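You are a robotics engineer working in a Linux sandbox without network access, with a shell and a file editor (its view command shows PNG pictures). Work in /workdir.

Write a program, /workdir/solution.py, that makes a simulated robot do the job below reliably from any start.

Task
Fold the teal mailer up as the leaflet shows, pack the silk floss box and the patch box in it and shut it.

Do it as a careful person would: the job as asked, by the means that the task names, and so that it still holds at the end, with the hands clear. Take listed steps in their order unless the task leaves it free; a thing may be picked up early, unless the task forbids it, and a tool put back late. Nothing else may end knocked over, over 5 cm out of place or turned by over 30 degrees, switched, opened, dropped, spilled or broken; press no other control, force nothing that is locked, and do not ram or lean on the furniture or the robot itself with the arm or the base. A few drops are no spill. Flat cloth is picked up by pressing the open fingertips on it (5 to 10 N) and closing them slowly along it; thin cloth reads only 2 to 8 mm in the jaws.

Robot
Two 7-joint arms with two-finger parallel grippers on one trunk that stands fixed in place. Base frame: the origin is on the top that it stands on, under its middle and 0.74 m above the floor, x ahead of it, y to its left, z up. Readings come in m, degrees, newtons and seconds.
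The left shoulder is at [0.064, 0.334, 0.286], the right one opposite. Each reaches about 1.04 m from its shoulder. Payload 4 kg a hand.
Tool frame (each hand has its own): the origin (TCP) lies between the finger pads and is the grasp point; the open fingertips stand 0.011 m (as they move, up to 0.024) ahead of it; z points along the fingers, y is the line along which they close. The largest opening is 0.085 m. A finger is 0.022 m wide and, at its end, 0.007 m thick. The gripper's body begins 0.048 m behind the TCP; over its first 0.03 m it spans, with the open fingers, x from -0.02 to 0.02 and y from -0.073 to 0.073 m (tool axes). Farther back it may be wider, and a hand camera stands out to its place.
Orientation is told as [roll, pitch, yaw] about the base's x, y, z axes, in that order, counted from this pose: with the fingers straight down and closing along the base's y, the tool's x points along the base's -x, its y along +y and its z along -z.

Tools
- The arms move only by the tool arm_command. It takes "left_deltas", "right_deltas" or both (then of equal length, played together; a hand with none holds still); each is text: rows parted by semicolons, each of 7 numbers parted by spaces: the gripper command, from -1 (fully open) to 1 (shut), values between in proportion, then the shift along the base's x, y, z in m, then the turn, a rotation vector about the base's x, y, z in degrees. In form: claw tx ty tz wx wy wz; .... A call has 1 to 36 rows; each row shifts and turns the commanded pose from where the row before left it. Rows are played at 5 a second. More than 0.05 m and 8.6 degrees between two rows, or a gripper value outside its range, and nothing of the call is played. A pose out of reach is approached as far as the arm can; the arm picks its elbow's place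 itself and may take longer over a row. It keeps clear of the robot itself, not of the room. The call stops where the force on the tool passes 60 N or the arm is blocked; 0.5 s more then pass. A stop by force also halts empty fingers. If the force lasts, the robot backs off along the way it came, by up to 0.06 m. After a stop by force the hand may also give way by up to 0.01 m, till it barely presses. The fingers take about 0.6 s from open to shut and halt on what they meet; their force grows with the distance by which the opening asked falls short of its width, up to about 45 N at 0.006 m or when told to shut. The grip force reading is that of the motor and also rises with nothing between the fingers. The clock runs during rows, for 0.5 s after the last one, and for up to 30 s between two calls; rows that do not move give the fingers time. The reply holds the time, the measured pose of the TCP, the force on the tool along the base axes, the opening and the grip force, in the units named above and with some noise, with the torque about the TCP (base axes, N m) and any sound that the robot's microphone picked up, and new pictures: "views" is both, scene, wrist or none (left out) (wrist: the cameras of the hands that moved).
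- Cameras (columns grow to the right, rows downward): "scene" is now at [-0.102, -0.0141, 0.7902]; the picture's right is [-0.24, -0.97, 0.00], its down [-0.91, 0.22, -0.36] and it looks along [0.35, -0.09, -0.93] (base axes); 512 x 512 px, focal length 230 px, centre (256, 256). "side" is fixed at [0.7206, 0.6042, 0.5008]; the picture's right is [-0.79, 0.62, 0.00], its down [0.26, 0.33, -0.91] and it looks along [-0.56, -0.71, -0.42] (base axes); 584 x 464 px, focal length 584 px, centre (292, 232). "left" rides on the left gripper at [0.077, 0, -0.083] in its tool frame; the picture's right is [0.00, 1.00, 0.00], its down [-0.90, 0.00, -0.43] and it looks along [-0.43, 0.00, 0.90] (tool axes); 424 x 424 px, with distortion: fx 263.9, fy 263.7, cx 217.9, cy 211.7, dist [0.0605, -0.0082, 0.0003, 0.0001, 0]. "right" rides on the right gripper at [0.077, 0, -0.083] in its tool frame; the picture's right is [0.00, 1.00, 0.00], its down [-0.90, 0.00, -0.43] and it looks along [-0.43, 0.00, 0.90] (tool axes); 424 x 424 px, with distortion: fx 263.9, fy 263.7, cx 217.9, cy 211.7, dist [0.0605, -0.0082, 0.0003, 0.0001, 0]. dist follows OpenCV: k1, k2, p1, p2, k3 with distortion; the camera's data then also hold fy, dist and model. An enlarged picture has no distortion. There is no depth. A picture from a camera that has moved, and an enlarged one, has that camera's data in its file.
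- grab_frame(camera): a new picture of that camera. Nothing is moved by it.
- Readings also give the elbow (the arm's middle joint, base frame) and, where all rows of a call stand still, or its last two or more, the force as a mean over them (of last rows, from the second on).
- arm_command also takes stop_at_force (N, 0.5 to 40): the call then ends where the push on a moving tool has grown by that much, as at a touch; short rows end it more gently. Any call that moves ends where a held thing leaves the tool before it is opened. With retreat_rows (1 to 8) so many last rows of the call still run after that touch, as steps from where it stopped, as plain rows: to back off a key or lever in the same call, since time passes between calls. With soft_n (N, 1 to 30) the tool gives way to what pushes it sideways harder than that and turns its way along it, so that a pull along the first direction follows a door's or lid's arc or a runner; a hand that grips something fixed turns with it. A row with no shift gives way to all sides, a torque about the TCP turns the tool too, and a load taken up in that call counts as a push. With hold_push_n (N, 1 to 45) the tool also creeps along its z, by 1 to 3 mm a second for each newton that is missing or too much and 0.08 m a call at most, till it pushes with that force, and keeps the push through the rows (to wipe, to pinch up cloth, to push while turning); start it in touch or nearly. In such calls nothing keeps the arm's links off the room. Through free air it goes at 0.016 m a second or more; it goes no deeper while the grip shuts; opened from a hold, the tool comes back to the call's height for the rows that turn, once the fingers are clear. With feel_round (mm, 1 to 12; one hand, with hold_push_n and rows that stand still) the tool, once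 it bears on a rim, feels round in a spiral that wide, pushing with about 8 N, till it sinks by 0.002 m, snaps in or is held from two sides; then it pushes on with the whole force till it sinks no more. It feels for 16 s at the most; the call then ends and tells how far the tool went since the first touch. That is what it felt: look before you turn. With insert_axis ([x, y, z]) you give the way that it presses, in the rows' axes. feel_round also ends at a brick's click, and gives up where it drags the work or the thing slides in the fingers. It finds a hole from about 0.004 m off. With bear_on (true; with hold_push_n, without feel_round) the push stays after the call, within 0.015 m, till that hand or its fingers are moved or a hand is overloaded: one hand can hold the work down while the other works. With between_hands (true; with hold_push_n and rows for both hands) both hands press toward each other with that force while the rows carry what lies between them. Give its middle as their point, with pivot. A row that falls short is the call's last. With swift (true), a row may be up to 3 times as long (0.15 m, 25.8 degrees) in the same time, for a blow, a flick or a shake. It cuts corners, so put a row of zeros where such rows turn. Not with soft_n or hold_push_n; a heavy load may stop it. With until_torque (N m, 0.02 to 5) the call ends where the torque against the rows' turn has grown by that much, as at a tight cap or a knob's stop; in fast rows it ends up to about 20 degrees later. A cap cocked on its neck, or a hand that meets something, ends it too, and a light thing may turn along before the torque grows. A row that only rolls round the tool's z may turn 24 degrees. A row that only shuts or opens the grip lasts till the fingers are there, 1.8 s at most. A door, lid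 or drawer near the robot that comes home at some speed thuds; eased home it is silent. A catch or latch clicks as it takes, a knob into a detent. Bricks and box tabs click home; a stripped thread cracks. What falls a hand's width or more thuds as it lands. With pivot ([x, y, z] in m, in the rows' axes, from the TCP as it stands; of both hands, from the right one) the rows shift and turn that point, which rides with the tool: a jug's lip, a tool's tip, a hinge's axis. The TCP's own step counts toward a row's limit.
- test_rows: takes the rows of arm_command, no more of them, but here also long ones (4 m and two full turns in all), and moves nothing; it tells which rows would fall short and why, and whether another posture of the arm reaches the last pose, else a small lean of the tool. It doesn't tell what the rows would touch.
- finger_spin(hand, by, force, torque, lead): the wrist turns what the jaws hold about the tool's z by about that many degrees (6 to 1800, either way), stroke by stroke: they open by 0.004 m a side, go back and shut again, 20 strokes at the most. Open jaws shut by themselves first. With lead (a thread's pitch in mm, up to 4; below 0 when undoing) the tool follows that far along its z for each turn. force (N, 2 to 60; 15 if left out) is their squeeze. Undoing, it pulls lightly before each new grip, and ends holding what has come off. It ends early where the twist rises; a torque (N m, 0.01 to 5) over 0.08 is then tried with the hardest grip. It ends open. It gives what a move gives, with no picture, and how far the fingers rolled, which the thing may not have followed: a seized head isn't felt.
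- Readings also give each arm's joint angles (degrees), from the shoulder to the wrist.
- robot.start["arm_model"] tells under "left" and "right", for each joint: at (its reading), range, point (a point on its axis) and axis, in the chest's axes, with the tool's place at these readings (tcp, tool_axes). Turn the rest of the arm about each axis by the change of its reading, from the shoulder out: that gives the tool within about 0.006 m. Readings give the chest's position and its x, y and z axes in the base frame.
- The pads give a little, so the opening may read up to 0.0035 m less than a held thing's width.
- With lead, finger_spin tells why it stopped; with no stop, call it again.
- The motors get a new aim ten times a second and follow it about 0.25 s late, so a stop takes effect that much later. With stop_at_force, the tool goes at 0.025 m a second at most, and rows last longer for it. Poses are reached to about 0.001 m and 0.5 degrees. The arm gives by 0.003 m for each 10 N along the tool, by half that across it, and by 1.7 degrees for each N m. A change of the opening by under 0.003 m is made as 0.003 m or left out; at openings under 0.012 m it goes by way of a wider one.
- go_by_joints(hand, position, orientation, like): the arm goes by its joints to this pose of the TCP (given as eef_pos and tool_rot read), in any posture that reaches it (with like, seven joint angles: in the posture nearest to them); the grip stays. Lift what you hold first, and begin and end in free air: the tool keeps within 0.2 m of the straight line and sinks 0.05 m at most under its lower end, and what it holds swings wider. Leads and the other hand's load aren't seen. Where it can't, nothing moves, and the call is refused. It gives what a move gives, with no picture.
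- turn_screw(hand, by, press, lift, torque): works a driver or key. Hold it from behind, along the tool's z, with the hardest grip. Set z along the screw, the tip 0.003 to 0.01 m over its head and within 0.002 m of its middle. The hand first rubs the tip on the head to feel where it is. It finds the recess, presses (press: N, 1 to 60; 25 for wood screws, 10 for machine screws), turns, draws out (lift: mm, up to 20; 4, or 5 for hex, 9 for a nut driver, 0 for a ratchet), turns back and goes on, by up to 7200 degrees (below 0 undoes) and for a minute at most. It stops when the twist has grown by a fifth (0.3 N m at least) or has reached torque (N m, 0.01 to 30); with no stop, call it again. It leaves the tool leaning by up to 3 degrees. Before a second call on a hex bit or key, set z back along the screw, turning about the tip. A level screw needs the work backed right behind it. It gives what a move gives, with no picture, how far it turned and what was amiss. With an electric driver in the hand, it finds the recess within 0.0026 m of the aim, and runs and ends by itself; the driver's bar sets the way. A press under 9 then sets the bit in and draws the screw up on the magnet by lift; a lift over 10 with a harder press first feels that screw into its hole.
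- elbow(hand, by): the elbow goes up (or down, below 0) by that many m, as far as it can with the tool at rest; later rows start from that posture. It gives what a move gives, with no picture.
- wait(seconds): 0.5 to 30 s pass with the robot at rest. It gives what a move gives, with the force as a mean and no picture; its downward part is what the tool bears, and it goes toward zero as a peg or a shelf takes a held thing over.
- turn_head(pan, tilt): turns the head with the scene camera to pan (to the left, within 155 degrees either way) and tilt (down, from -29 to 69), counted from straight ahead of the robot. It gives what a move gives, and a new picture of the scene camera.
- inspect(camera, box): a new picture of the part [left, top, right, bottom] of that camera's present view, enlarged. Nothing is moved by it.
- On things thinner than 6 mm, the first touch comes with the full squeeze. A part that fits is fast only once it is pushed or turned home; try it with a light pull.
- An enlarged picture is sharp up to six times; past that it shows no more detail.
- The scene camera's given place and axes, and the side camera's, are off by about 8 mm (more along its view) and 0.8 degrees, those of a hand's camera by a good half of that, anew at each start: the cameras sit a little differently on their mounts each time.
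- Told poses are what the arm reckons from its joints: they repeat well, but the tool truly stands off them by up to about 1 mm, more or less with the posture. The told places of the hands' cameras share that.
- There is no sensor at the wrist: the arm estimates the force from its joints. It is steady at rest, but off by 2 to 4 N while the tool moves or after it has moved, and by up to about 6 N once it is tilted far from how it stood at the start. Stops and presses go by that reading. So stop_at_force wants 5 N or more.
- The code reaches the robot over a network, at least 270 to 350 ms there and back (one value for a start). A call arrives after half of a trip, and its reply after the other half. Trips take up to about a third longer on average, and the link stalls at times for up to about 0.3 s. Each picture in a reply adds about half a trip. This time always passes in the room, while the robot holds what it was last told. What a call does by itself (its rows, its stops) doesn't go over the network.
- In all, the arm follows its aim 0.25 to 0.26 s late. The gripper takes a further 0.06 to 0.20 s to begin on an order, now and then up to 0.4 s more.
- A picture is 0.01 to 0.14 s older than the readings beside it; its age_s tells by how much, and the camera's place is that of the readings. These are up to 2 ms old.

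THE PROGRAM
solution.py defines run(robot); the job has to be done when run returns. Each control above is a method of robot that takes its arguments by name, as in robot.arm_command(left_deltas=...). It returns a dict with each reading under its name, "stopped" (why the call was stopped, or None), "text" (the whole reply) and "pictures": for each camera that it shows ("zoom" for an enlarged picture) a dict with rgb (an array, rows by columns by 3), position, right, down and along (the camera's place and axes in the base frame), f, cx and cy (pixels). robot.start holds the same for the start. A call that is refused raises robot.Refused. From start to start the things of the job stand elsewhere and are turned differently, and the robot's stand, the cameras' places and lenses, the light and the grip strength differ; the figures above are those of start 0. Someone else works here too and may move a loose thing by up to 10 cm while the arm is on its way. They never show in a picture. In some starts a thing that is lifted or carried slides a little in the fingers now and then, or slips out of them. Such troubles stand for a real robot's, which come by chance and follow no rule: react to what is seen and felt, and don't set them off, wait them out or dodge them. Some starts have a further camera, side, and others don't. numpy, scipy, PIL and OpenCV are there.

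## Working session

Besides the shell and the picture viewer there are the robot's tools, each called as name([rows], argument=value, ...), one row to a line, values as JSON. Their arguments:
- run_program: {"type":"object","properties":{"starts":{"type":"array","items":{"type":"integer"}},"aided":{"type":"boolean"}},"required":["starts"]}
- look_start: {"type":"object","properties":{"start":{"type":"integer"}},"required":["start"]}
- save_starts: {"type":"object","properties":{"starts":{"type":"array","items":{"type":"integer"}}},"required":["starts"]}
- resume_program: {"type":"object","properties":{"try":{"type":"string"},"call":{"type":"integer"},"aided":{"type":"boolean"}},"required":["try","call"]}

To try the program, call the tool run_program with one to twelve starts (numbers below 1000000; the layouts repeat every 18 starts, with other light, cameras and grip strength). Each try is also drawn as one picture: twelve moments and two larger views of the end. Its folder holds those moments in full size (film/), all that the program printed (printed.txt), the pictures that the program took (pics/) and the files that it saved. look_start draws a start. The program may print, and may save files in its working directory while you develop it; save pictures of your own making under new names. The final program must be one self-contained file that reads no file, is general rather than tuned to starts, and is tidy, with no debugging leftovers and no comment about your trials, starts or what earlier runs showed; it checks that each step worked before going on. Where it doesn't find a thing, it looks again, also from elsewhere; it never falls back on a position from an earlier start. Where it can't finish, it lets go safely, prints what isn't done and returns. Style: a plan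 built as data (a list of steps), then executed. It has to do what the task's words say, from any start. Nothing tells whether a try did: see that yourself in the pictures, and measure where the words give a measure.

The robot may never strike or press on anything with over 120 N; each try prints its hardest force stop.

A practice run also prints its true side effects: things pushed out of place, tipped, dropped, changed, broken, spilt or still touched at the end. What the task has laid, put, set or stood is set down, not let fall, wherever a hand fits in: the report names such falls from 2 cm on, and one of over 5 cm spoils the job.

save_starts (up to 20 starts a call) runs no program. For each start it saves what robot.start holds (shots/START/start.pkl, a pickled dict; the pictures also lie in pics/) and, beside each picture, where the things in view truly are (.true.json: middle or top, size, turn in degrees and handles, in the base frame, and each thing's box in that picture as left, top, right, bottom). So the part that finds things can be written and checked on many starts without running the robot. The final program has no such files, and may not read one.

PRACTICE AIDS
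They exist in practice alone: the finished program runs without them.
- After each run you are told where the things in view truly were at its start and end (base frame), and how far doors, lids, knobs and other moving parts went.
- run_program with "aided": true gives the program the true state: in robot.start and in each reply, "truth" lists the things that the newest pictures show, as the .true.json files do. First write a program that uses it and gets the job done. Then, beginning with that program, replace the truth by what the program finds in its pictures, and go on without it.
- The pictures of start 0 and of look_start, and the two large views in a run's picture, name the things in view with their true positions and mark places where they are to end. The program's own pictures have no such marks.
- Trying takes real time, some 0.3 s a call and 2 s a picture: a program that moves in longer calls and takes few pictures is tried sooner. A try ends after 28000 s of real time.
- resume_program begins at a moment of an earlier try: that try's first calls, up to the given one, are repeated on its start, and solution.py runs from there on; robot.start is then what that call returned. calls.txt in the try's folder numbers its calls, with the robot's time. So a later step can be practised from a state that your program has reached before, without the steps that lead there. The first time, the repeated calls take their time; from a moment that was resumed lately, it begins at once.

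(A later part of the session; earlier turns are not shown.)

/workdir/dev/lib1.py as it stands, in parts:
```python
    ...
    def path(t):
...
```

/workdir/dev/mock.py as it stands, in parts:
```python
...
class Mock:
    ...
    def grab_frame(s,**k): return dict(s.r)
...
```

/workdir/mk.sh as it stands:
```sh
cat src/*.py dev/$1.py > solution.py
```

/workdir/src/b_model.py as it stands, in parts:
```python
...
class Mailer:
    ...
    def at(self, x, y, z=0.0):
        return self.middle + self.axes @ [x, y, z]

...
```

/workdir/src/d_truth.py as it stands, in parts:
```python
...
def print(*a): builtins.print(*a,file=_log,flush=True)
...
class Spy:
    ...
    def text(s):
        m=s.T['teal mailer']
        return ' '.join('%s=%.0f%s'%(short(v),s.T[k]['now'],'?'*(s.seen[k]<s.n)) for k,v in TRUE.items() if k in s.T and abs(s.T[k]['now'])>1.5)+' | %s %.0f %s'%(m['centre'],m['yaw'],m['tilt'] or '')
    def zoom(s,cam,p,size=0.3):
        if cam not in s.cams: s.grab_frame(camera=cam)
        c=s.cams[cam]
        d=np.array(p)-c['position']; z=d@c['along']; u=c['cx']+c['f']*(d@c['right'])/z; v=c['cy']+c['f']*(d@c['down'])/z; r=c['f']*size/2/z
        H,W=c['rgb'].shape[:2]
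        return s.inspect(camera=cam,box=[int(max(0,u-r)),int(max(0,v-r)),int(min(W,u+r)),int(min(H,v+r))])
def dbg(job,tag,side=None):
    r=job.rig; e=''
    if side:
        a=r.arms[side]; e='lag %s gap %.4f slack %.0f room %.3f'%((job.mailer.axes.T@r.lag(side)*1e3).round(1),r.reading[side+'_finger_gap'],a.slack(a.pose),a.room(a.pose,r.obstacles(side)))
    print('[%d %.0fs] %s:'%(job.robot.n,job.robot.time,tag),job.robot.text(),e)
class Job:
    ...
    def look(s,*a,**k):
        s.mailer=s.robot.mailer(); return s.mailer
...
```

```bash
cd /workdir && cat src/e_push.py src/e_skill.py src/e_wall.py
```

```text
# ---------------------------------------------------------------- sliding the flat blank

BALANCE = np.array([0.0, 0.055, 0.0])       # where the flat blank's weight acts
GYRATION = 0.125                            # mean lever of its friction on the table
FREE_STRIP = (-0.07, 0.36)                  # depths of the table that the blank may cover
DRAG_YIELD = 0.55                           # how much of a pressed fingertip's way it follows
# Places on the right half of the rim where a fingertip can push: x, y, the inward direction
# and how far from it the push may point without slipping.
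PUSH_PLACES = (
    (0.03, -0.1035, 90, 18), (0.06, -0.1035, 90, 18), (0.085, -0.1015, 90, 15),
    (0.1227, -0.068, 180, 18), (0.1227, -0.0487, 135, 45), (0.16, -0.0434, 90, 18),
    (0.183, -0.0424, 90, 18), (0.2007, -0.024, 180, 15), (0.2007, 0.024, 180, 15),
    (0.183, 0.0424, 270, 18), (0.16, 0.0434, 270, 18), (0.1227, 0.0487, 225, 45),
    (0.1227, 0.068, 180, 15), (0.1193, 0.158, 180, 12), (0.10, 0.178, 251, 18),
    (0.067, 0.215, 180, 18), (0.03, 0.2455, 270, 18), (0.0, 0.2455, 270, 18))
Push = namedtuple("Push", "point inward direction length shift spin")


def blank_pushes():
    """Every push, with the shift of the balance point and the spin that follow from it."""
    pushes = []
    for (x, y, inward, spread), s in itertools.product(PUSH_PLACES, SIDES):
        point, mirror = np.array([s * x, y, 0.0]), [s, 1, 1]
        for slant in np.linspace(-spread, spread, 3 if spread < 30 else 7):
            force = heading(inward + slant) * mirror
            rate = cross(point - BALANCE, force)[2] / GYRATION ** 2
            velocity = force + rate * cross(UP, point - BALANCE)
            for length in (0.015, 0.03, 0.05, 0.08, 0.12, 0.17):
                spin = np.degrees(rate * length / norm(velocity))
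                if length < 0.09 or abs(spin) > 170 * length:
                    shift = turn(spin / 2 * UP) @ force * length / norm(velocity)
                    pushes.append(Push(point, heading(inward) * mirror, unit(velocity), length,
                                       shift * np.sinc(spin / 360), spin))
    for azimuth, length in itertools.product(range(0, 360, 15), (0.015, 0.03, 0.05, 0.075)):
        way = heading(azimuth)
        pushes.append(Push(BALANCE, None, way, length / DRAG_YIELD, length * way, 0.0))
    return pushes


def after_push(mailer, push, share=1.0):
    yaw = mailer.yaw + share * push.spin
    shift = (turn((share - 1) * push.spin / 2 * UP) @ push.shift * share
             * np.sinc(share * push.spin / 360) / np.sinc(push.spin / 360))
    return mailer.moved(mailer.at(*(BALANCE + shift)) - turn(yaw * UP) @ BALANCE, yaw)


def distance_left(places, yaws, goal):
    """How far poses of the blank (balance point as a complex number, yaw) are from a goal."""
    return np.hypot(abs(places - complex(*goal.at(*BALANCE)[:2])), 0.0035 * wrap(yaws - goal.yaw))


def ranked_pushes(mailer, goal):
    """The pushes, best first, each judged together with the best one that could follow it."""
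    pushes = blank_pushes()
    shifts = np.array([complex(*push.shift[:2]) for push in pushes])
    spins = np.array([push.spin for push in pushes])
    points = np.array([complex(*(push.point - BALANCE)[:2]) for push in pushes])
    rim = (np.vstack([panel.outline for panel in PANELS.values()]) - BALANCE) @ [1, 1j, 0]

    def outside(places, yaws):
        depths = (places[:, None] + np.exp(1j * np.radians(yaws))[:, None] * rim).real
        return (np.maximum(FREE_STRIP[0] - depths.min(1), 0)
                + np.maximum(depths.max(1) - FREE_STRIP[1], 0))

    place, facing = complex(*mailer.at(*BALANCE)[:2]), complex(*mailer.x[:2])
    places, yaws = place + shifts * facing, mailer.yaw + spins
    facings = np.exp(1j * np.radians(yaws))[:, None]
    behind_post = ((places[:, None] + facings * points).real < 0.11) & (spins != 0)
    second = (distance_left(places[:, None] + facings * shifts, yaws[:, None] + spins, goal)
              + behind_post).min(1)
    first = distance_left(places, yaws, goal)
    cost = (np.minimum(first, 0.5 * first + 0.5 * second + 0.006) + 0.15 * abs(spins) * 0.0035
            + 2 * np.maximum(outside(places, yaws),
                             0.5 * outside((place + places) / 2, mailer.yaw + spins / 2)))
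    return [pushes[i] for i in np.argsort(cost)
            if pushes[i].inward is None or mailer.at(*pushes[i].point)[0] > 0.09][:200]


def leans_to_try(amounts=(18, 32)):
    return [LEVEL] + [amount * heading(azimuth) for amount in amounts
                      for azimuth in (0, 45, -45, 90, -90, 135, -135)]


def pushing_path(mailer, push, facing, lean):
    """A shut hand comes down beside the rim, then goes along with the blank that it pushes."""
    path = []
    for share in np.linspace(0, 1, int(push.length / 0.03) + 2):
        now = after_push(mailer, push, share)
        inward = now.axes @ push.inward
        R = attitude(facing * inward, lean)
        corners = tip_corners(R)
        drop = corners[:, 2].min()
        lead = (corners[corners[:, 2] < drop + 0.0025] @ inward).max()
        path.append(tip_at(now.at(*push.point) - lead * inward - drop * UP, R))
    beside = shifted(path[0], -0.022 * mailer.axes @ push.inward)
    return [shifted(beside, 0.04 * UP), beside] + path


def dragging_path(mailer, push, facing, lean):
    """A shut hand presses on the blank, ahead of the post, and draws it along."""
    way = mailer.axes @ push.direction * push.length
    spots = [mailer.at(x, y, CARD) - 0.2 * way
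             for x in (-0.075, -0.04, 0, 0.04, 0.075) for y in np.arange(-0.06, 0.16, 0.03)]
    spot = min(spots, key=lambda p: norm(p + way / 2 - [0.18, 0, 0]))
    down = standing(spot, attitude(facing * Y + 0.5 * X, lean))
    return [shifted(down, by) for by in (0.04 * UP, 0.004 * UP, -0.004 * UP, way - 0.004 * UP)]


def push_once(job, goal):
    rig, mailer, things = job.rig, job.mailer, job.things()
    busy = sorted(HANDS, key=lambda side: norm(rig.arms[side].pose.p - mailer.middle))
    for push in ranked_pushes(mailer, goal):
        make_path = dragging_path if push.inward is None else pushing_path
        for lean, side, facing in itertools.product(leans_to_try(), busy, SIDES):
            path = make_path(mailer, push, facing, lean)
            rolls = [rig.arms[side].roll(pose) for pose in path]
            if np.ptp(rolls) < 120 and rig.fits(side, path, things, room=0.012, alone=True):
                rig.park(OTHER[side], things)
                rig.travel(side, path[0], things)
                rig.move(side, path[1:], 0.012)
                job.mailer = after_push(mailer, push)
                rig.withdraw(side, 0.05 * UP - 0.004 * job.mailer.axes @ push.direction)
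                print('PUSH',side,push.inward is None,*push.point[:2],*push.direction[:2].round(3),round(push.length,3),*lean[:2].round(),*mailer.middle[:2],mailer.yaw,*job.mailer.middle[:2].round(3),round(job.mailer.yaw)) #DBG
                return
    raise Failure("no hand can push the blank")


def slide_blank(job, goals, is_placed):
    """Push the flat blank about till it lies where it can be worked on."""
    mailer = job.look()
    goal = min(goals, key=lambda goal: distance_left(
        complex(*mailer.at(*BALANCE)[:2]), mailer.yaw, goal))
    for _ in range(20):
        dbg(job,'slide') #DBG
        if is_placed(job):
            return
        push_once(job, goal)
        job.look()
    raise Failure("the blank did not come to its place")


# ---------------------------------------------------------------- holding and folding flaps

Flap = namedtuple("Flap", "crease outward length")      # crease: a point on it, on the table


def bring(job, goals):
    """Take the hands to their poses, parking one of them where it is in the other's way."""
    rig, things = job.rig, job.things()
    for side in goals:
        route = rig.fits(side, [goals[side]], room=0.002) and rig.find_route(side, goals[side], things)
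        if route:
            rig.move(side, route, 0.048)
            break
    else:
        side = next(iter(goals))
        rig.park_both(things)
        rig.travel(side, goals[side], things)
    if OTHER[side] in goals:
        rig.travel(OTHER[side], goals[OTHER[side]], things)


def swept(rig, side, path, count=6):
    """What an arm passes through on a path, as obstacles."""
    picks = np.unique(np.linspace(0, len(path) - 1, count).round().astype(int))
    return joined(*(rig.arms[side].spheres(path[i]) for i in picks))


def standing(point, R, gap=0.0):
    """The pose in which the lowest corner of the fingertips is at a point's height."""
    return tip_at(point - tip_corners(R, gap)[:, 2].min() * UP, R, gap)


def find_hold(job, side, spots, things, gap=0.0):
    """A pose in which this hand can press one of the spots down, or None."""
    arm, obstacles = job.rig.arms[side], joined(POST, job.rig.furniture, things)
    best = (-np.inf, None)
    for amount in (0, 10, 18, 26, 35):
        if best[0] > 0.012 - amount * 3e-4:
            break
        azimuths = np.linspace(0, 360, 1 + int(amount * 0.7), endpoint=False)
        for azimuth, spot, camera in itertools.product(azimuths, spots, (90, -90, 0, 180)):
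            R = attitude(heading(job.mailer.yaw + camera), amount * heading(azimuth))
            pose = standing(spot, R, gap)
            if spot[0] < job.table_edge - 0.01 and arm.slack(pose) > 4:
                room = min(arm.room(pose, obstacles), 0.012)
                if room > 0.002:
                    best = max(best, (room - amount * 3e-4, pose), key=lambda entry: entry[0])
    return best[1]


def pair_up(job, options, states):
    """Of the options (path, spots), the first in which one hand can follow the path while the
    other one holds a spot down: (hand, path, hold), or None."""
    rig = job.rig
    panels = joined(*(state.spheres() for state in states))
    for path, spots in options:
        for side in sorted(HANDS, key=lambda side: -rig.arms[side].sign * (path[0].p - spots[0])[1]):
            rolls = [rig.arms[side].roll(pose) for pose in path]
            if np.ptp(rolls) < 200 and rig.fits(side, path, room=0.003, alone=True):
                hold = find_hold(job, OTHER[side], spots, joined(panels, swept(rig, side, path)))
                if hold:
                    return side, path, hold
    return None


def with_holder(job, options, states):
    """Pick a path that one hand can follow while the other holds; bring both there and press."""
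    rig = job.rig
    found = pair_up(job, options, states)
    if not found:
        raise Failure("the hands cannot both reach the mailer")
    side, path, hold = found
    print('hold',OTHER[side],job.mailer.axes.T@(tip_of(hold)-job.mailer.middle),hold.R[:,2].round(2),hold.R[:,0].round(1),'work',job.mailer.axes.T@(tip_of(path[0])-job.mailer.middle),path[0].R[:,2].round(2)) #DBG
    bring(job, {OTHER[side]: shifted(hold, 0.03 * UP), side: path[0]})
    rig.move(OTHER[side], [shifted(hold, 0.006 * UP)])
    rig.move(OTHER[side], [shifted(hold, -0.01 * UP)] * 2, 0.005)
    return side, path


def flap_pose(flap, across, up, lean, aside):
    """The shut hand with the lower edge of its side that faces the crease at (across, up)."""
    R = turn(cross(UP, flap.outward) * lean) @ attitude(flap.outward, aside)
    low = PAD_THICKNESS * sin(norm(aside))
    return tip_at(flap.crease + across * flap.outward + (up + low) * UP, R, x=-PAD_WIDTH / 2)


def asides(flap):
    """Leans along the crease, which may bring a flap within reach."""
    along = cross(UP, flap.outward)
    return [amount * along * (1 if along[0] > 0 else -1) for amount in (0, 12, 24, -12, 34)]


def flick_path(flap, angle, preload, aside):
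    """The fingertips bear on the edge of a flat flap and take it up by friction."""
    path = [flap_pose(flap, flap.length + 0.012, up, 0, aside) for up in (0.03, -0.0005)]
    for t in np.linspace(0, angle, int(angle / 5) + 1):
        path.append(flap_pose(flap, (flap.length - preload) * cos(t),
                              (flap.length - 0.55 * preload) * sin(t) - 0.001 * cos(t),
                              min(t, 15), aside))
    return path + [shifted(path[-1], 0.025 * (cos(angle) * flap.outward + sin(angle) * UP))]


def flick(job, side, path, flap, preload):
    """Raise a flat flap so far that it stays off the table when it springs back."""
    rig = job.rig
    rig.move(side, path[1:2], 0.01)
    rig.move(side, path[2:3] * 2, 0.005)
    error = rig.lag(side) @ flap.outward - 0.9 * preload
    dbg(job,'edge err %.4f'%error,side) #DBG
    path = [shifted(pose, error * flap.outward) for pose in path]
    rig.move(side, path[2:-1], 0.01)
    dbg(job,'flicked',side) #DBG
    rig.withdraw(side, path[-1].p - path[-2].p)


def bearing_pose(flap, edge, angle, depth, lean, aside):
    """The shut hand behind a panel that stands at an angle, its tip so far in from the edge.

    `edge` is (across, up) of that edge on the panel's outer face, from the flap's crease."""
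    slope = max(angle, 90 - lean)
    across, up = (edge - depth * np.array([cos(slope), sin(slope)])
                  + PAD_WIDTH * max(0, -sin(angle + lean)) * np.array([sin(angle), -cos(angle)]))
    return flap_pose(flap, across, max(up, 0.0005 + PAD_WIDTH * sin(lean)), lean, aside)


def from_outside(flap, path):
    return [shifted(path[0], 0.02 * flap.outward + up * UP) for up in (0.04, 0)] + path


def sweep_path(flap, start, end, aside, lean=25):
    """Push a raised flap up and over."""
    return from_outside(flap, [
        bearing_pose(flap, np.array([flap.length * cos(t) + CARD / 2 * sin(t),
                                     flap.length * sin(t) + CARD / 2 * (1 - cos(t))]),
                     t, 0.013, lean, aside)
        for t in np.linspace(start, end, int((end - start) / 8) + 2)])


def let_go(job, side):
    job.rig.withdraw(side, 0.04 * UP)


# ---------------------------------------------------------------- the back wall

BACK_WALL_PLACES = [Mailer([0.167, -s * 0.138, 0], s * 55 - 90) for s in SIDES]


def tuck_flap(mailer):
    return Flap(mailer.at(0, LID_Y + LID), mailer.y, TUCK)


def back_wall_flick(job):
    mailer, flap = job.mailer, tuck_flap(job.mailer)
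    spots = [mailer.at(0, y, CARD) for y in (0.15, 0.12, 0.17)]
    return ((flick_path(flap, 60, 0.011, aside), spots) for aside in asides(flap)), [mailer]


def lid_swing_path(mailer, aside, lean=25):
    """Swing lid and back wall up by the tuck flap; the tip slides outward, or the lid buckles."""
    flap, path = Flap(mailer.at(0, HALF_WIDTH), mailer.y, WALL), []
    for t in (0, 5, 10, *range(15, 126, 10)):
        give = min(t, 13)
        folds = {"back": mailer.folds["back"] * (1 - t / 125) + t, "lid": mailer.folds["lid"] + give,
                 "tuck": max(mailer.folds["tuck"], 20) + 0.7 * give}
        edge = mailer.folded(folds).on("tuck", 0, LID_Y + LID + TUCK, -CARD / 2) - flap.crease
        path.append(bearing_pose(flap, np.array([edge @ mailer.y, edge[2]]), sum(folds.values()),
                                 np.interp(t, (0, 10, 125), (0.012, 0.028, 0.014)), lean, aside))
    return from_outside(flap, path)


def back_wall_sweep(job):
    mailer = job.mailer
    flap, far = Flap(mailer.at(0, HALF_WIDTH), mailer.y, WALL), np.sign(mailer.x[0])
    spots = [mailer.at(far * x, y, CARD)
             for x, y in ((0.12, -0.03), (0.17, -0.025), (0.13, 0), (0.175, 0))]
    return (((lid_swing_path(mailer, aside), spots) for aside in asides(flap)),
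            [mailer.folded({"back": angle}) for angle in (20, 90, 105, 120, 135, 150)])


def back_wall_has_room(job):
    rig, mailer = job.rig, job.mailer
    fixed = joined(POST, rig.furniture, *(arm.base for arm in rig.arms.values()))
    swing = joined(*(mailer.folded({"back": angle}).spheres() for angle in range(10, 151, 10)))
    return (clearance(swing, fixed) > 0.004
            and max(outline[:, 0].max() for outline in mailer.outlines().values()) < 0.38
            and pair_up(job, *back_wall_flick(job)) and pair_up(job, *back_wall_sweep(job)))
```

```bash
cd /workdir && cat src/f_carry.py src/g_front.py src/h_side.py; for f in e6 e13 e16; do echo "## $f"; cat dev/$f.py; done
```

```text
# ---------------------------------------------------------------- drawing the mailer by its lid

TUCK_END = LID_Y + LID + TUCK
SIDE_PLACES = {s: Mailer([0.19, -s * 0.03, 0], 90 - s * 30) for s in SIDES}


def pinch_pose(mailer, name, x, y, facing, gap, slant=0):
    """The hand astride a panel, from its free edge, with the fingertips at its point (x, y)."""
    R = mailer.placings()[name][0]
    normal, inward = facing * R[:, 2], -turn(slant * R[:, 2]) @ R @ PANELS[name].outward
    return tip_at(mailer.on(name, x, y), np.c_[cross(normal, inward), normal, inward], gap)


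def mailer_room(job, mailer):
    """How well the mailer keeps off the robot and the furniture."""
    rig = job.rig
    reach = max(outline[:, 0].max() for outline in mailer.outlines().values())
    return min(clearance(mailer.spheres(), joined(POST, *(arm.base for arm in rig.arms.values()))),
               0.385 - reach)


def mailer_route(job, goal):
    """Places on the way to a goal, for the mailer to pass the post as widely as it can."""
    mailer, spin = job.mailer, wrap(goal.yaw - job.mailer.yaw)
    way = goal.middle - mailer.middle
    shares = np.linspace(0, 1, int(max(abs(spin) / 8, norm(way) / 0.02)) + 3)
    routes = [[mailer.moved(mailer.middle + k ** delay * way + bulge * sin(180 * k) * X,
                            mailer.yaw + k * spin)
               .folded({"back": np.interp(k, (0, 1), (mailer.folds["back"], 97))}) for k in shares]
              for delay in (1, 2, 4) for bulge in (0, 0.02, -0.02)]
    return max(routes, key=lambda route: min(0.015, *(mailer_room(job, m) for m in route[1:-1])))


def draw_to(job, goal):
    """Take the standing lid by its tuck flap and slide the mailer to a place."""
    rig, route = job.rig, mailer_route(job, goal)
    busy = sorted(HANDS, key=lambda side: norm(rig.arms[side].pose.p - job.mailer.middle))
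    for side, facing in itertools.product(busy, SIDES):
        path = [pinch_pose(mailer, "tuck", 0, TUCK_END - 0.025, facing, 0) for mailer in route]
        before, after = (pinch_pose(mailer, "tuck", 0, TUCK_END - 0.025, facing, 0.05)
                         for mailer in (route[0], route[-1]))
        above = shifted(before, -0.05 * before.R[:, 2])
        rolls = [rig.arms[side].roll(pose) for pose in path]
        if abs(np.diff(rolls)).max() < 90 and rig.fits(side, [above] + path, alone=True):
            print('draw',side,round(min(mailer_room(job,m) for m in route),3)) #DBG
            bring(job, {side: above})
            rig.park(OTHER[side], job.things())
            rig.move(side, [before, path[0], path[0], path[0]])
            rig.move(side, path, 0.015)
            rig.withdraw(side, after.p - path[-1].p, after.gap)
            rig.withdraw(side, -0.05 * after.R[:, 2])
            job.mailer = route[-1]
            return
    raise Failure("no hand can draw the mailer to its place")


def right_front_wall(job):
    """Pinching the front wall in an upright hand stands it up straight."""
    rig, mailer = job.rig, job.mailer
    leaning = mailer.on("front", 0, -HALF_WIDTH - 0.04)
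    for side, facing in itertools.product(HANDS, SIDES):
        R = attitude(facing * mailer.x, 4 * mailer.y)
        around = tip_at(flat(leaning) + 0.022 * UP, R, 0.045)
        shut = tip_at(mailer.at(0, -HALF_WIDTH, 0.02), R)
        above = shifted(around, 0.06 * UP)
        if rig.fits(side, [above, around, shut], alone=True):
            bring(job, {side: above})
            rig.move(side, [around])
            rig.move(side, [shut] * 4)
            dbg(job,'pinched',side) #DBG
            rig.withdraw(side, LEVEL, 0.035)
            rig.withdraw(side, 0.06 * UP)
            return
    raise Failure("no hand can reach the front wall")


# ---------------------------------------------------------------- the front wall and the ears

def front_flap(mailer, x):
    return Flap(mailer.at(x, -HALF_WIDTH), -mailer.y, 0.056)


def front_wall_flick(job, x):
    mailer, flap = job.mailer, front_flap(job.mailer, x)
    spots = [mailer.at(x + dx, y, CARD) for dx in (0, 0.012, -0.012) for y in (0.0, 0.015)]
    return ((flick_path(flap, 60, 0.011, aside), spots) for aside in asides(flap)), [mailer]


def front_wall_sweep(job, end):
    mailer = job.mailer
    return (((sweep_path(flap, mailer.folds["front"], end, aside, 30),
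              [mailer.at(s * (0.035 + apart), y, CARD) for y in (0.018, 0.026)])
             for apart in (0.03, 0.05, 0.07, 0.09) for s in SIDES
             for flap in [front_flap(mailer, s * 0.035)] for aside in asides(flap)[:3]),
            [mailer.folded({"front": angle}) for angle in (60, 90, 120, 150)])


def finger_points(R, gap=0.0, fingers=SIDES):
    """Points along the edges of the fingers, from the point between their tips."""
    backs = np.arange(0, 0.05, 0.004)
    thick = np.interp(backs, (0, 0.017, 0.03, 0.05), (PAD_THICKNESS, 0.007, 0.014, 0.031))
    return np.array([R @ [i * PAD_WIDTH / 2, j * (gap / 2 + out), -back] for i in SIDES
                     for j in fingers for back, out in [(0, 0), *zip(backs, thick)]])


def ear_path(mailer, name, first, last, end):
    """The shut fingertips push an ear round, till it nearly lies against its wall.

    On the way the hand's attitude goes from `first` to `last`."""
    wall_side, s = 1 if name[0] == "back ear" else -1, name[1]
    path = []
    for t in np.linspace(mailer.folds[name], end, 14):
        R = turn(turn_between(first, last) * np.clip(t / 110, 0, 1)) @ first
        fingers = finger_points(R) + 0.014 * R[:, 2]
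        now = mailer.folded({name: t})
        _, upward, inward = now.placings()[name][0].T
        lead = (fingers[fingers @ upward * wall_side < 0.013] @ inward).max()
        touch = now.on(name, s * (EAR_X + 0.03), wall_side * (HALF_WIDTH + 0.03), -CARD / 2)
        path.append(tip_at(touch - lead * inward + 0.014 * R[:, 2], R))
    behind = shifted(path[0], 0.008 * wall_side * mailer.y)
    return [shifted(behind, 0.03 * s * mailer.x + 0.05 * UP),
            shifted(behind, 0.03 * s * mailer.x), behind] + path


def ear_fold(job, name, end):
    mailer, s = job.mailer, name[1]
    spots = [mailer.at(-s * x, y, CARD) for x in (0.045, 0.06) for y in (0, -0.015)]

    def toward(slant):
        return s * cos(slant) * mailer.x - sin(slant) * mailer.y

    if name[0] == "front ear":
        turns = [[attitude(toward(camera), amount * toward(60))] * 2
                 for amount in (0, 12) for camera in (0, 90)]
    else:
        turns = [(attitude(toward(10), 45 * toward(slant)), attitude(toward(80), 22 * toward(70)))
                 for slant in (30, 42, 54)]
    return ((ear_path(mailer, name, first, last, end), spots) for first, last in turns), [mailer]


# ---------------------------------------------------------------- the side walls

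INNER_X = HALF_LENGTH + WALL + TOP      # where the inner wall begins in the flat blank


def inner_flap(mailer, s, y):
    return Flap(mailer.at(s * (INNER_X - TOP / 2), y), s * mailer.x, INNER + TOP / 2)


def inner_wall_flick(job, s, y):
    mailer, flap = job.mailer, inner_flap(job.mailer, s, y)
    spots = [mailer.at(s * x, y, CARD) for x in (0.12, 0.11, 0.10)]
    return ((flick_path(flap, 60, 0.011, aside), spots) for aside in asides(flap)), [mailer]


def rolling_pose(mailer, s, outer, top, inner, along, lean, gap, aside):
    """The finger nearer the middle bears on the inner wall, so far along it from its crease."""
    now = mailer.folded({("outer", s): outer, ("top", s): top, ("inner", s): inner})
    R = turn(cross(UP, s * mailer.x) * lean) @ attitude(-mailer.y, aside)
    outward, _, inward = (now.placings()["inner", s][0] * [s, 1, 1]).T
    finger = -np.sign(R[:, 1] @ mailer.x * s)
    middle = finger * (gap + PAD_THICKNESS) / 2
    points = finger_points(R, gap, [finger]) - middle * R[:, 1]
    lead = (points[points @ outward < INNER - along + 0.002] @ inward).max()
    touch = now.on(("inner", s), s * (INNER_X + along), 0, -CARD / 2)
    return tip_at(touch - lead * inward, R, gap, y=middle)


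def roll_over_path(mailer, s, aside):
    bent = mailer.folds["inner", s]
    stages = ((0, 0, bent, 0.040, 30, 0), (10, 3, bent + 6, 0.036, 30, 0),
              (25, 6, bent + 13, 0.036, 30, 0), (40, 9, 40, 0.037, 30, 0),
              (58, 10, 42, 0.038, 30, 0), (78, 10, 42, 0.039, 25, 0),
              (58, 5, 30, 0.039, 30, 0), (32, 0, 15, 0.036, 33, 0), (30, 0, 15, 0.013, 35, 0),
              (55, 3, 26, 0.012, 25, 0), (75, 4, 28, 0.012, 12, 0), (92, 5, 30, 0.012, 5, 0),
              (93, 20, 40, 0.011, 5, 0.015), (93, 40, 43, 0.010, 0, 0.024),
              (92, 60, 45, 0.009, 0, 0.024), (91, 80, 47, 0.008, 0, 0.024),
              (91, 100, 50, 0.008, 0, 0.024))
    path = [above_table(rolling_pose(mailer, s, *stage, aside)) for stage in stages]
    return [shifted(path[0], 0.025 * s * mailer.x + up * UP) for up in (0.04, 0)] + path


def roll_over(job, s):
    mailer = job.mailer
    spots = [mailer.at(-s * x, y, CARD) for x in (0.055, 0.045) for y in (0, -0.015)]
    return ((roll_over_path(mailer, s, -aside * mailer.y), spots) for aside in (0, 10, 20)), [mailer]


## e6
def run(robot):
    job=Job(robot); rig=job.rig; job.table_edge=0.28
    m=job.look(); dbg(job,'rest')
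    side,path=with_holder(job,*back_wall_sweep(job))
    n=len(path)
    for k in range(1,n,3):
        rig.move(side,path[k:k+3],0.025); dbg(job,'sweep',side)
    rig.move(side,path[-2:5:-1],0.04); m=job.look(); dbg(job,'rest')
    flap=Flap(m.at(0,HALF_WIDTH),m.y,WALL)
    path=next(p for p in (sweep_path(flap,m.folds['back']-5,150,a,35) for a in asides(flap)) if rig.fits(side,p,room=0.003))
    rig.travel(side,path[1],job.things()); n=len(path)
    for k in range(2,n,2):
        rig.move(side,path[k:k+2],0.008); dbg(job,'sweep',side)
    job.robot.zoom('side',m.at(0,0,0.05),0.5)
    rig.move(side,path[-2:0:-1],0.02); let_go(job,OTHER[side]); dbg(job,'rest')
    job.robot.zoom('side',m.at(0,0,0.05),0.5)
## e13
def run(robot):
    job=Job(robot); rig=job.rig; job.table_edge=0.28
    job.robot.grab_frame(camera='side'); m=job.look(); dbg(job,'start')
    s=-1; side='right'; R=rig.arms[side].pose.R
    def go(x,z,g,n=2,tag=''):
        rig.move(side,[tip_at(m.at(s*x,0,z),R,g)]*n,0.004); dbg(job,'x %.3f z %.3f g %.3f F %s grip %.0f'%(x,z,g,(m.axes.T@rig.reading[side+'_contact_force']).round(),rig.reading[side+'_grip_force']),side)
    go(0.079,0.075,0.0); go(0.079,0.064,0.0)
    for z in (0.061,0.058,0.055,0.051): go(0.079,z,0.0)
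    print(rig.reading['text']); print(list(rig.reading))
    rig.withdraw(side,0.07*UP); dbg(job,'end')
    let_go(job,'left'); rig.park('left',job.things())
    rig.travel(side,tip_at(m.at(-0.0,0,0.1),attitude(-s*m.x,25*(-s*m.x-0.3*m.y)),0),job.things())
    job.robot.grab_frame(camera='right'); job.robot.zoom('right',m.at(s*0.076,0,0.02),0.12)
    job.robot.zoom('side',m.at(s*0.07,0,0.03),0.16); dbg(job,'end')
## e16
def run(robot):
    job=Job(robot); rig=job.rig; job.table_edge=0.28
    job.robot.grab_frame(camera='side'); m=job.look(); dbg(job,'start')
    for h in HANDS: rig.arms[h].pose=rig.arms[h].pose._replace(gap=0)
    s=-1; job.mailer=m=m.folded({('inner',s):22})
    side,path=with_holder(job,*roll_over(job,s)); n=len(path)
    rig.move(side,path[1:8],0.012); dbg(job,'roll',side)
    rig.move(side,path[8:13],0.012); dbg(job,'back',side)
    for k in range(13,n):
        rig.move(side,path[k:k+1],0.008);  dbg(job,'roll',side)
    job.robot.zoom('side',m.at(s*0.1,0,0.05),0.3)
    R=path[-1].R
    def go(x,z,g,n=2,tag=''):
        rig.move(side,[tip_at(m.at(s*x,0,z),R,g)]*n,0.002); dbg(job,'x %.3f z %.3f g %.3f F %s grip %.0f'%(x,z,g,(m.axes.T@rig.reading[side+'_contact_force']).round(),rig.reading[side+'_grip_force']),side)
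    print(m.axes.T@(tip_of(rig.measured(side))-m.middle))
    go(0.072,0.035,0.03); go(0.072,0.02,0.03); go(0.076,0.018,0.022); go(0.079,0.019,0.016); go(0.0815,0.020,0.0125,3); print([l for l in rig.heard.split('\n') if 'click' in l])
    job.robot.zoom('side',m.at(s*0.1,0,0.05),0.3)
    rig.withdraw(side,0*UP,0.03); dbg(job,'open',side); rig.withdraw(side,0.07*UP); job.robot.zoom('side',m.at(s*0.1,0,0.05),0.3); dbg(job,'end')
```

```bash
cd /workdir && ls runs | tail -5; cat runs/046/log.txt | cut -c1-300; cat runs/047/log.txt | cut -c1-300; cat solution.py | tail -30; cat show.py; ls start0/pics v | head -80
```

```text
043_start9
044_start9
045_start9
046_start9
047_start9
              (58, 10, 42, 0.038, 30, 0), (78, 10, 42, 0.039, 25, 0),
              (58, 5, 30, 0.039, 30, 0), (32, 0, 15, 0.036, 33, 0), (30, 0, 15, 0.013, 35, 0),
              (55, 3, 26, 0.012, 25, 0), (75, 4, 28, 0.012, 12, 0), (92, 5, 30, 0.012, 5, 0),
              (93, 20, 40, 0.011, 5, 0.015), (93, 40, 43, 0.010, 0, 0.024),
              (92, 60, 45, 0.009, 0, 0.024), (91, 80, 47, 0.008, 0, 0.024),
              (91, 100, 50, 0.008, 0, 0.024))
    path = [above_table(rolling_pose(mailer, s, *stage, aside)) for stage in stages]
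    return [shifted(path[0], 0.025 * s * mailer.x + up * UP) for up in (0.04, 0)] + path


def roll_over(job, s):
    mailer = job.mailer
    spots = [mailer.at(-s * x, y, CARD) for x in (0.055, 0.045) for y in (0, -0.015)]
    return ((roll_over_path(mailer, s, -aside * mailer.y), spots) for aside in (0, 10, 20)), [mailer]


def run(robot):
    job=Job(robot); rig=job.rig; job.table_edge=0.28
    job.robot.grab_frame(camera='side'); m=job.look(); dbg(job,'start')
    s=-1; side='right'; R=rig.arms[side].pose.R
    def go(x,z,g,n=2,tag=''):
        rig.move(side,[tip_at(m.at(s*x,0,z),R,g)]*n,0.004); dbg(job,'x %.3f z %.3f g %.3f F %s grip %.0f'%(x,z,g,(m.axes.T@rig.reading[side+'_contact_force']).round(),rig.reading[side+'_grip_force']),side)
    go(0.079,0.075,0.0); go(0.079,0.064,0.0)
    for z in (0.061,0.058,0.055,0.051): go(0.079,z,0.0)
    print(rig.reading['text']); print(list(rig.reading))
    rig.withdraw(side,0.07*UP); dbg(job,'end')
    let_go(job,'left'); rig.park('left',job.things())
    rig.travel(side,tip_at(m.at(-0.0,0,0.1),attitude(-s*m.x,25*(-s*m.x-0.3*m.y)),0),job.things())
    job.robot.grab_frame(camera='right'); job.robot.zoom('right',m.at(s*0.076,0,0.02),0.12)
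    job.robot.zoom('side',m.at(s*0.07,0,0.03),0.16); dbg(job,'end')
import cv2,numpy as np,glob,sys
# usage: show.py [run] pattern  cols size [indices]
a=sys.argv[1:]
run=sorted(glob.glob('runs/*'))[-1] if a[0]=='-' else glob.glob('runs/%s*'%a[0])[0]
fs=sorted(glob.glob(run+'/'+a[1])); cols=int(a[2]); S=int(a[3])
if len(a)>4: fs=eval('fs[%s]'%a[4]) if ':' in a[4] else [fs[int(i)] for i in a[4].split(',')]
ims=[]
for f in fs:
    im=cv2.imread(f); h,w=im.shape[:2]
    if not ims: H=int(S*h/w)
    im=cv2.resize(im,(S,H),interpolation=cv2.INTER_AREA if S<w else cv2.INTER_CUBIC)
    im=(255*(im/255.)**0.75).astype(np.uint8)
    cv2.putText(im,f.split('/')[-1][:-4],(4,14),0,0.5,(0,255,255),1); ims.append(im)
while len(ims)%cols: ims.append(ims[0]*0)
cv2.imwrite('v/a.png',np.vstack([np.hstack(ims[i:i+cols]) for i in range(0,len(ims),cols)]))
print(len(fs))
start0/pics:
000_left.json
000_left.png
000_right.json
000_right.png
000_scene.json
000_scene.png
000_side.json
000_side.png

v:
a.png
m0.png
m1.png
m2.png
s0.png
s1.png
s2.png
top0.png
top1.png
top2.pngcat: runs/046/log.txt: No such file or directory
cat: runs/047/log.txt: No such file or directory
```

```bash
cd /workdir && ls runs/046_start9 runs/047_start9; cat runs/046_start9/log.txt | cut -c1-300; echo; cat runs/047_start9/log.txt | cut -c1-300; tail -20 runs/046_start9/calls.txt | cut -c1-200
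```

```text
runs/046_start9:
calls.txt
film
film.png
log.txt
pics
printed.txt
solution.py

runs/047_start9:
calls.txt
film
film.png
log.txt
pics
printed.txt
solution.py
[1 299s] start: front=64 back=64 fe+=-13 fe-=89 be-=89 o-=89 t-=91 i-=67 | [0.177, 0.03, 0.002] 116  
[-0.0758 -0.0002  0.0306]
[2 301s] x 0.072 z 0.030 g 0.030 F [-1. -1.  1.] grip 0: front=64 back=64 fe+=-13 fe-=88 be-=88 o-=88 t-=87 i-=59 | [0.177, 0.03, 0.002] 116  lag [-0.1 -0.2 -0.4] gap 0.0308 slack 11 room 0.003
[3 304s] x 0.072 z 0.015 g 0.030 F [-0. -1.  2.] grip 1: front=64 back=64 fe+=-13 fe-=88 be-=88 o-=88 t-=91 i-=65 | [0.177, 0.03, 0.002] 116  lag [-0.   0.2 -0.9] gap 0.0308 slack 8 room -0.000
[4 305s] x 0.076 z 0.016 g 0.022 F [ 1. -1. -0.] grip 2: front=64 back=64 fe+=-13 fe-=89 be-=89 o-=88 t-=91 i-=73 | [0.178, 0.029, 0.002] 116  lag [ 0.2  0.  -0.7] gap 0.0224 slack 8 room 0.003
   ! 5 ['stopped in row 3 (right hand): the held thing left the tool; the commanded pose is now the measured one']
[6 309s] x 0.079 z 0.018 g 0.016 F [-0.  0.  0.] grip 0: front=64 back=64 fe+=-13 fe-=89 be-=89 o-=90 t-=70 i-=109 | [0.177, 0.03, 0.002] 116  lag [-0.   0.1 -0.3] gap 0.0165 slack 9 room 0.006
[7 310s] x 0.082 z 0.020 g 0.013 F [0. 1. 1.] grip 0: front=64 back=64 fe+=-13 fe-=89 be-=89 o-=90 t-=70 i-=109 | [0.177, 0.03, 0.002] 116  lag [-0.   0.1  0.2] gap 0.0124 slack 9 room 0.009
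[]
[8 312s] open: front=64 back=64 fe+=-13 fe-=89 be-=89 o-=90 t-=70 i-=109 | [0.177, 0.03, 0.002] 116  lag [0. 0. 0.] gap 0.0305 slack 9 room 0.009
[10 314s] end: front=64 back=64 fe+=-13 fe-=89 be-=89 o-=90 t-=70 i-=108 | [0.177, 0.03, 0.002] 116  

[1 314s] start: front=64 back=64 fe+=-13 fe-=89 be-=89 o-=90 t-=70 i-=108 | [0.177, 0.03, 0.002] 116  
[2 316s] x 0.079 z 0.075 g 0.000 F [ 0. -0.  1.] grip 30: front=64 back=64 fe+=-13 fe-=83 be-=83 o-=56 t-=51 i-=63 | [0.177, 0.03, 0.002] 116  lag [-0.4 -0.1  0.2] gap 0.0000 slack 19 room 0.008
[3 318s] x 0.079 z 0.064 g 0.000 F [-2. -1. -0.] grip 30: front=64 back=64 fe+=-13 fe-=83 be-=83 o-=56 t-=51 i-=63 | [0.177, 0.03, 0.002] 116  lag [ 0.   0.1 -0.5] gap 0.0000 slack 18 room 0.010
[4 319s] x 0.079 z 0.061 g 0.000 F [-0. -1. -0.] grip 30: front=64 back=64 fe+=-13 fe-=83 be-=83 o-=55 t-=54 i-=64 | [0.177, 0.03, 0.002] 116  lag [ 0.2  0.4 -0.3] gap 0.0000 slack 17 room 0.011
[5 321s] x 0.079 z 0.058 g 0.000 F [-1. -0.  7.] grip 30: front=64 back=64 fe+=-13 fe-=84 be-=84 o-=55 t-=53 i-=65 | [0.177, 0.03, 0.002] 116  lag [0.4 0.4 1.9] gap 0.0000 slack 16 room 0.012
[6 322s] x 0.079 z 0.055 g 0.000 F [ 0.  0. 12.] grip 30: front=64 back=64 fe+=-13 fe-=84 be-=84 o-=56 t-=49 i-=69 | [0.177, 0.03, 0.002] 116  lag [0.5 0.3 4.6] gap 0.0000 slack 16 room 0.013
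[7 323s] x 0.079 z 0.051 g 0.000 F [ 0.  2. 24.] grip 30: front=64 back=64 fe+=-13 fe-=86 be-=86 o-=57 t-=44 i-=75 | [0.177, 0.03, 0.002] 116  lag [ 1.5 -0.1  8.2] gap 0.0000 slack 15 room 0.015
time: 323.1
left_eef_pos: [0.1711, 0.0851, 0.0284]
left_tool_rot: [4.5, 8.5, 26.6]
left_contact_force: [0.1, -2.6, 2.7]
left_ft_torque: [0.43, 0.12, 0.1]
left_finger_gap: 0.0
left_grip_force: 32.6
left_joint angles: [54.5, 32.7, -2.3, 134.7, -20.4, 19.3, 116.9]
left_elbow: [0.1961, 0.1479, 0.6399]
right_eef_pos: [0.211, -0.0396, 0.0834]
right_tool_rot: [-0.4, -0.1, -153.8]
right_contact_force: [-2.0, -0.6, 23.8]
right_ft_torque: [-0.12, 0.69, 0.29]
right_finger_gap: 0.0
right_grip_force: 30.5
right_joint angles: [98.5, 31.1, 50.1, 128.0, -40.8, 38.1, 7.4]
right_elbow: [0.0351, -0.1101, 0.6431]
right joints allow a turn about the tool's z of: [90.0, -280.0]
chest position: [-0.0, 0.0001, 0.2859]
chest axes: [[1.0, 0.0, 0.0002], [0.0, 1.0, 0.0], [-0.0002, 0.0, 1.0]]
head pan, tilt: [5.7, 63.7]
['stopped', 'text', 'time', 'left_eef_pos', 'left_tool_rot', 'left_contact_force', 'left_ft_torque', 'left_finger_gap', 'left_grip_force', 'left_joint angles', 'left_elbow', 'right_eef_pos', 'right_tool_rot', 'right_contact_force', 'right_ft_torque', 'right_finger_gap', 'right_grip_force', 'right_jo
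[8 325s] end: front=65 back=64 fe+=-13 fe-=84 be-=83 o-=57? t-=45 i-=63 | [0.177, 0.03, 0.002] 116  
[14 336s] end: front=65 back=64 tuck=28 fe+=-13 fe-=84 be-=83 o-=55? t-=45 i-=63 | [0.177, 0.03, 0.002] 116  
120 286.5 s arm_command
121 288.2 s arm_command
122 289.7 s arm_command
123 291.3 s arm_command
124 292.3 s arm_command
125 293.3 s arm_command
126 294.6 s arm_command
127 294.9 s inspect
128 297.1 s arm_command
129 298.9 s arm_command
130 299.3 s grab_frame
131 300.9 s arm_command
132 303.6 s arm_command
133 305.2 s arm_command
134 307.6 s arm_command
135 308.7 s arm_command
136 310.3 s arm_command
137 311.7 s arm_command
138 313.6 s arm_command
139 313.9 s inspect
```

View /workdir/start0/pics/000_scene.png

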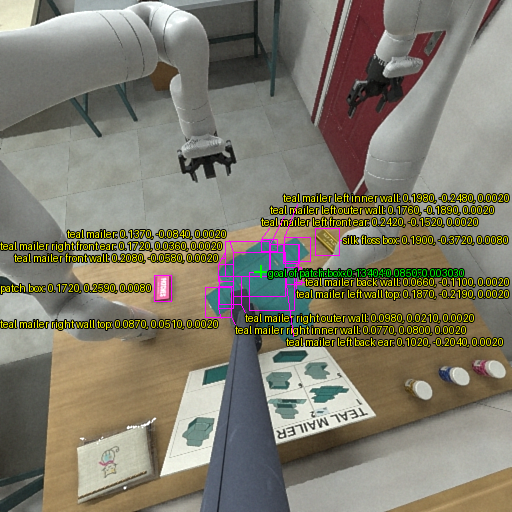

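```bash
cd /workdir && python3 -c "
import json
d=json.load(open('shots/9/pics/000_scene.true.json')) if __import__('os').path.exists('shots/9/pics/000_scene.true.json') else None
import glob
if d is None:
    f=glob.glob('shots/9/**/*scene*.true.json',recursive=True)[0]; print(f); d=json.load(open(f))
for x in (d if isinstance(d,list) else d.get('things',d)): print(json.dumps(x)[:420])
"; ls pics v; ls runs/00*/pics | head -50
```

```text
{"name": "teal mailer", "centre": [0.107, 0.148, 0.002], "size": [0.166, 0.095, 0.003], "yaw": -175.0, "tilt": 0, "foot_top_z": [0.0, 0.003], "box": [191, 283, 228, 339]}
{"name": "silk floss box", "centre": [0.166, -0.272, 0.008], "size": [0.105, 0.05, 0.016], "yaw": -117.0, "tilt": 0, "foot_top_z": [0.0, 0.016], "box": [332, 287, 371, 320]}
{"name": "teal mailer inside", "top": [0.107, 0.144, 0.003], "size": [0.122, 0.068], "yaw": -175.0}
{"name": "patch box", "centre": [0.184, 0.39, 0.008], "size": [0.085, 0.052, 0.016], "yaw": -107.0, "tilt": 0, "foot_top_z": [0.0, 0.016], "box": [125, 266, 154, 291]}
{"name": "teal mailer left inner wall", "centre": [0.281, 0.162, 0.002], "handles": [[0.302, 0.164, 0.002]], "moves": "turns", "axis": [0.08, -1.0, 0.0], "pivot": [0.254, 0.16, 0.002], "now": -0.0, "shut_open": [90.0, 0.0], "box": [200, 249, 228, 265]}
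{"name": "teal mailer left wall top", "centre": [0.25, 0.159, 0.002], "moves": "turns", "axis": [0.08, -1.0, 0.0], "pivot": [0.247, 0.159, 0.002], "now": -0.0, "shut_open": [90.0, 0.0], "box": [200, 265, 228, 267]}
{"name": "teal mailer left back ear", "centre": [0.213, 0.082, 0.002], "handles": [[0.228, 0.087, 0.002]], "moves": "turns", "axis": [0.08, -1.0, 0.0], "pivot": [0.193, 0.078, 0.002], "now": 0.0, "shut_open": [90.0, 0.0], "box": [229, 272, 246, 285]}
{"name": "teal mailer left outer wall", "centre": [0.219, 0.157, 0.002], "moves": "turns", "axis": [0.08, -1.0, 0.0], "pivot": [0.19, 0.155, 0.002], "now": -0.0, "shut_open": [90.0, 0.0], "box": [197, 266, 229, 284]}
{"name": "teal mailer left lid wing", "centre": [0.211, 0.006, 0.002], "handles": [[0.231, -0.002, 0.002]], "moves": "turns", "axis": [0.08, -1.0, 0.0], "pivot": [0.191, 0.005, 0.002], "now": 0.0, "shut_open": [90.0, 0.0], "box": [247, 273, 274, 288]}
{"name": "teal mailer left front ear", "centre": [0.201, 0.23, 0.002], "handles": [[0.216, 0.228, 0.002]], "moves": "turns", "axis": [0.08, -1.0, 0.0], "pivot": [0.181, 0.231, 0.002], "now": -0.0, "shut_open": [90.0, 0.0], "box": [180, 271, 198, 284]}
{"name": "teal mailer back wall", "centre": [0.113, 0.072, 0.002], "moves": "turns", "axis": [-1.0, -0.08, 0.0], "pivot": [0.111, 0.101, 0.002], "now": -0.0, "shut_open": [90.0, 0.0], "box": [225, 285, 247, 338]}
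pics:

v:
a.png
m0.png
m1.png
m2.png
s0.png
s1.png
s2.png
top0.png
top1.png
top2.png
runs/002_start12/pics:
000_left.json
000_left.png
000_right.json
000_right.png
000_scene.json
000_scene.png
000_side.json
000_side.png
002_zoom.json
002_zoom.png
004_zoom.json
004_zoom.png
005_zoom.json
005_zoom.png
006_zoom.json
006_zoom.png

runs/003_start4/pics:
000_left.json
000_left.png
000_right.json
000_right.png
000_scene.json
000_scene.png
000_side.json
000_side.png
001_left.json
001_left.png
001_right.json
001_right.png
001_scene.json
001_scene.png
006_left.json
006_left.png
006_scene.json
006_scene.png
011_zoom.json
011_zoom.png
013_zoom.json
013_zoom.png
016_zoom.json
016_zoom.png
019_zoom.json
019_zoom.png
021_zoom.json
021_zoom.png
023_zoom.json
023_zoom.png
```

```bash
cd /workdir && python3 show.py 002 'pics/*zoom.png' 2 700; python3 show.py 047 'pics/*zoom.png' 3 400 >/dev/null; cp v/a.png v/b.png; python3 show.py 002 'pics/*zoom.png' 2 700
```

```text
4
4
```

View /workdir/v/a.png

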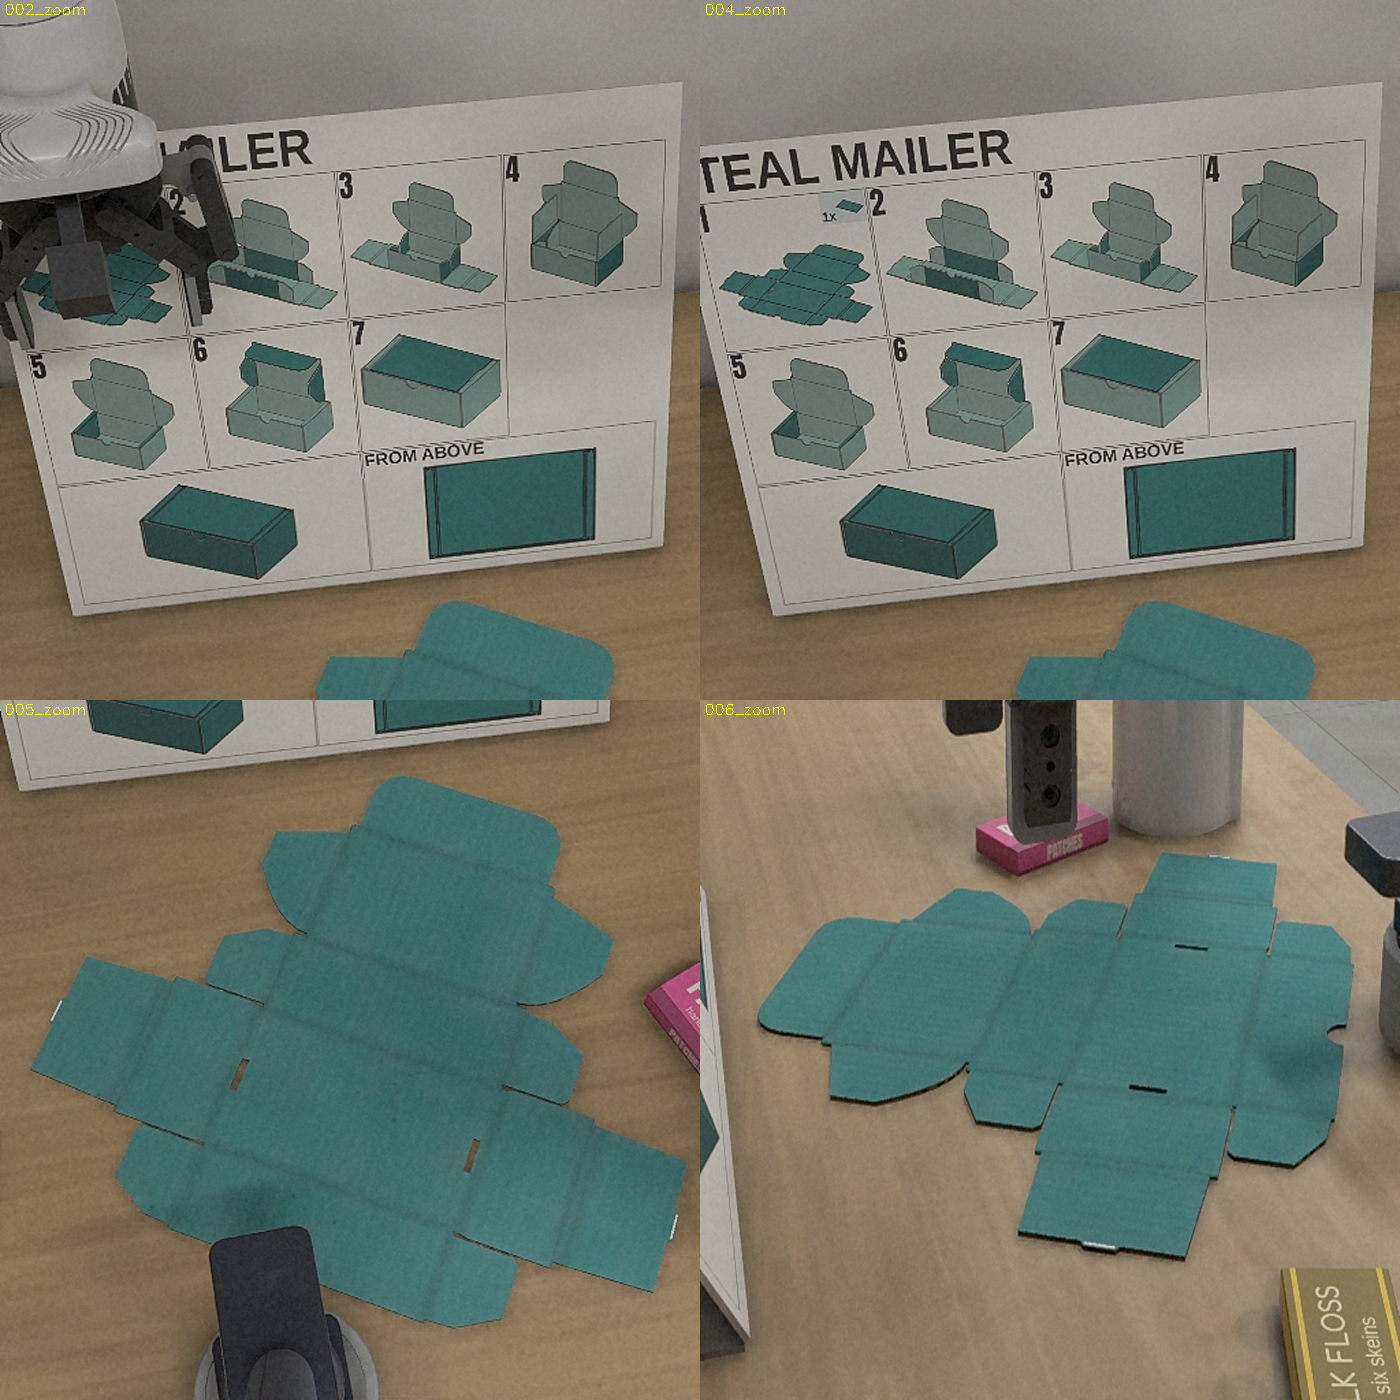

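```bash
cd /workdir && sed -i "s/'%s=%.0f%s'%(short(v)/'%s=%.1f%s'%(short(v)/" src/d_truth.py && cat > dev/e17.py <<'E'
def run(robot):
    job=Job(robot); rig=job.rig; job.table_edge=0.28
    job.robot.grab_frame(camera='side'); m=job.look(); dbg(job,'start')
    for i in range(8):
        r=job.robot.wait(seconds=0.5); dbg(job,'wait'); print([l for l in r['text'].split('\n') if not l.startswith(('left_','right_','time','chest','head'))])
    job.robot.zoom('side',m.at(-0.08,0,0.03),0.16)
E
sh mk.sh e17
```

```text
(no output)
```

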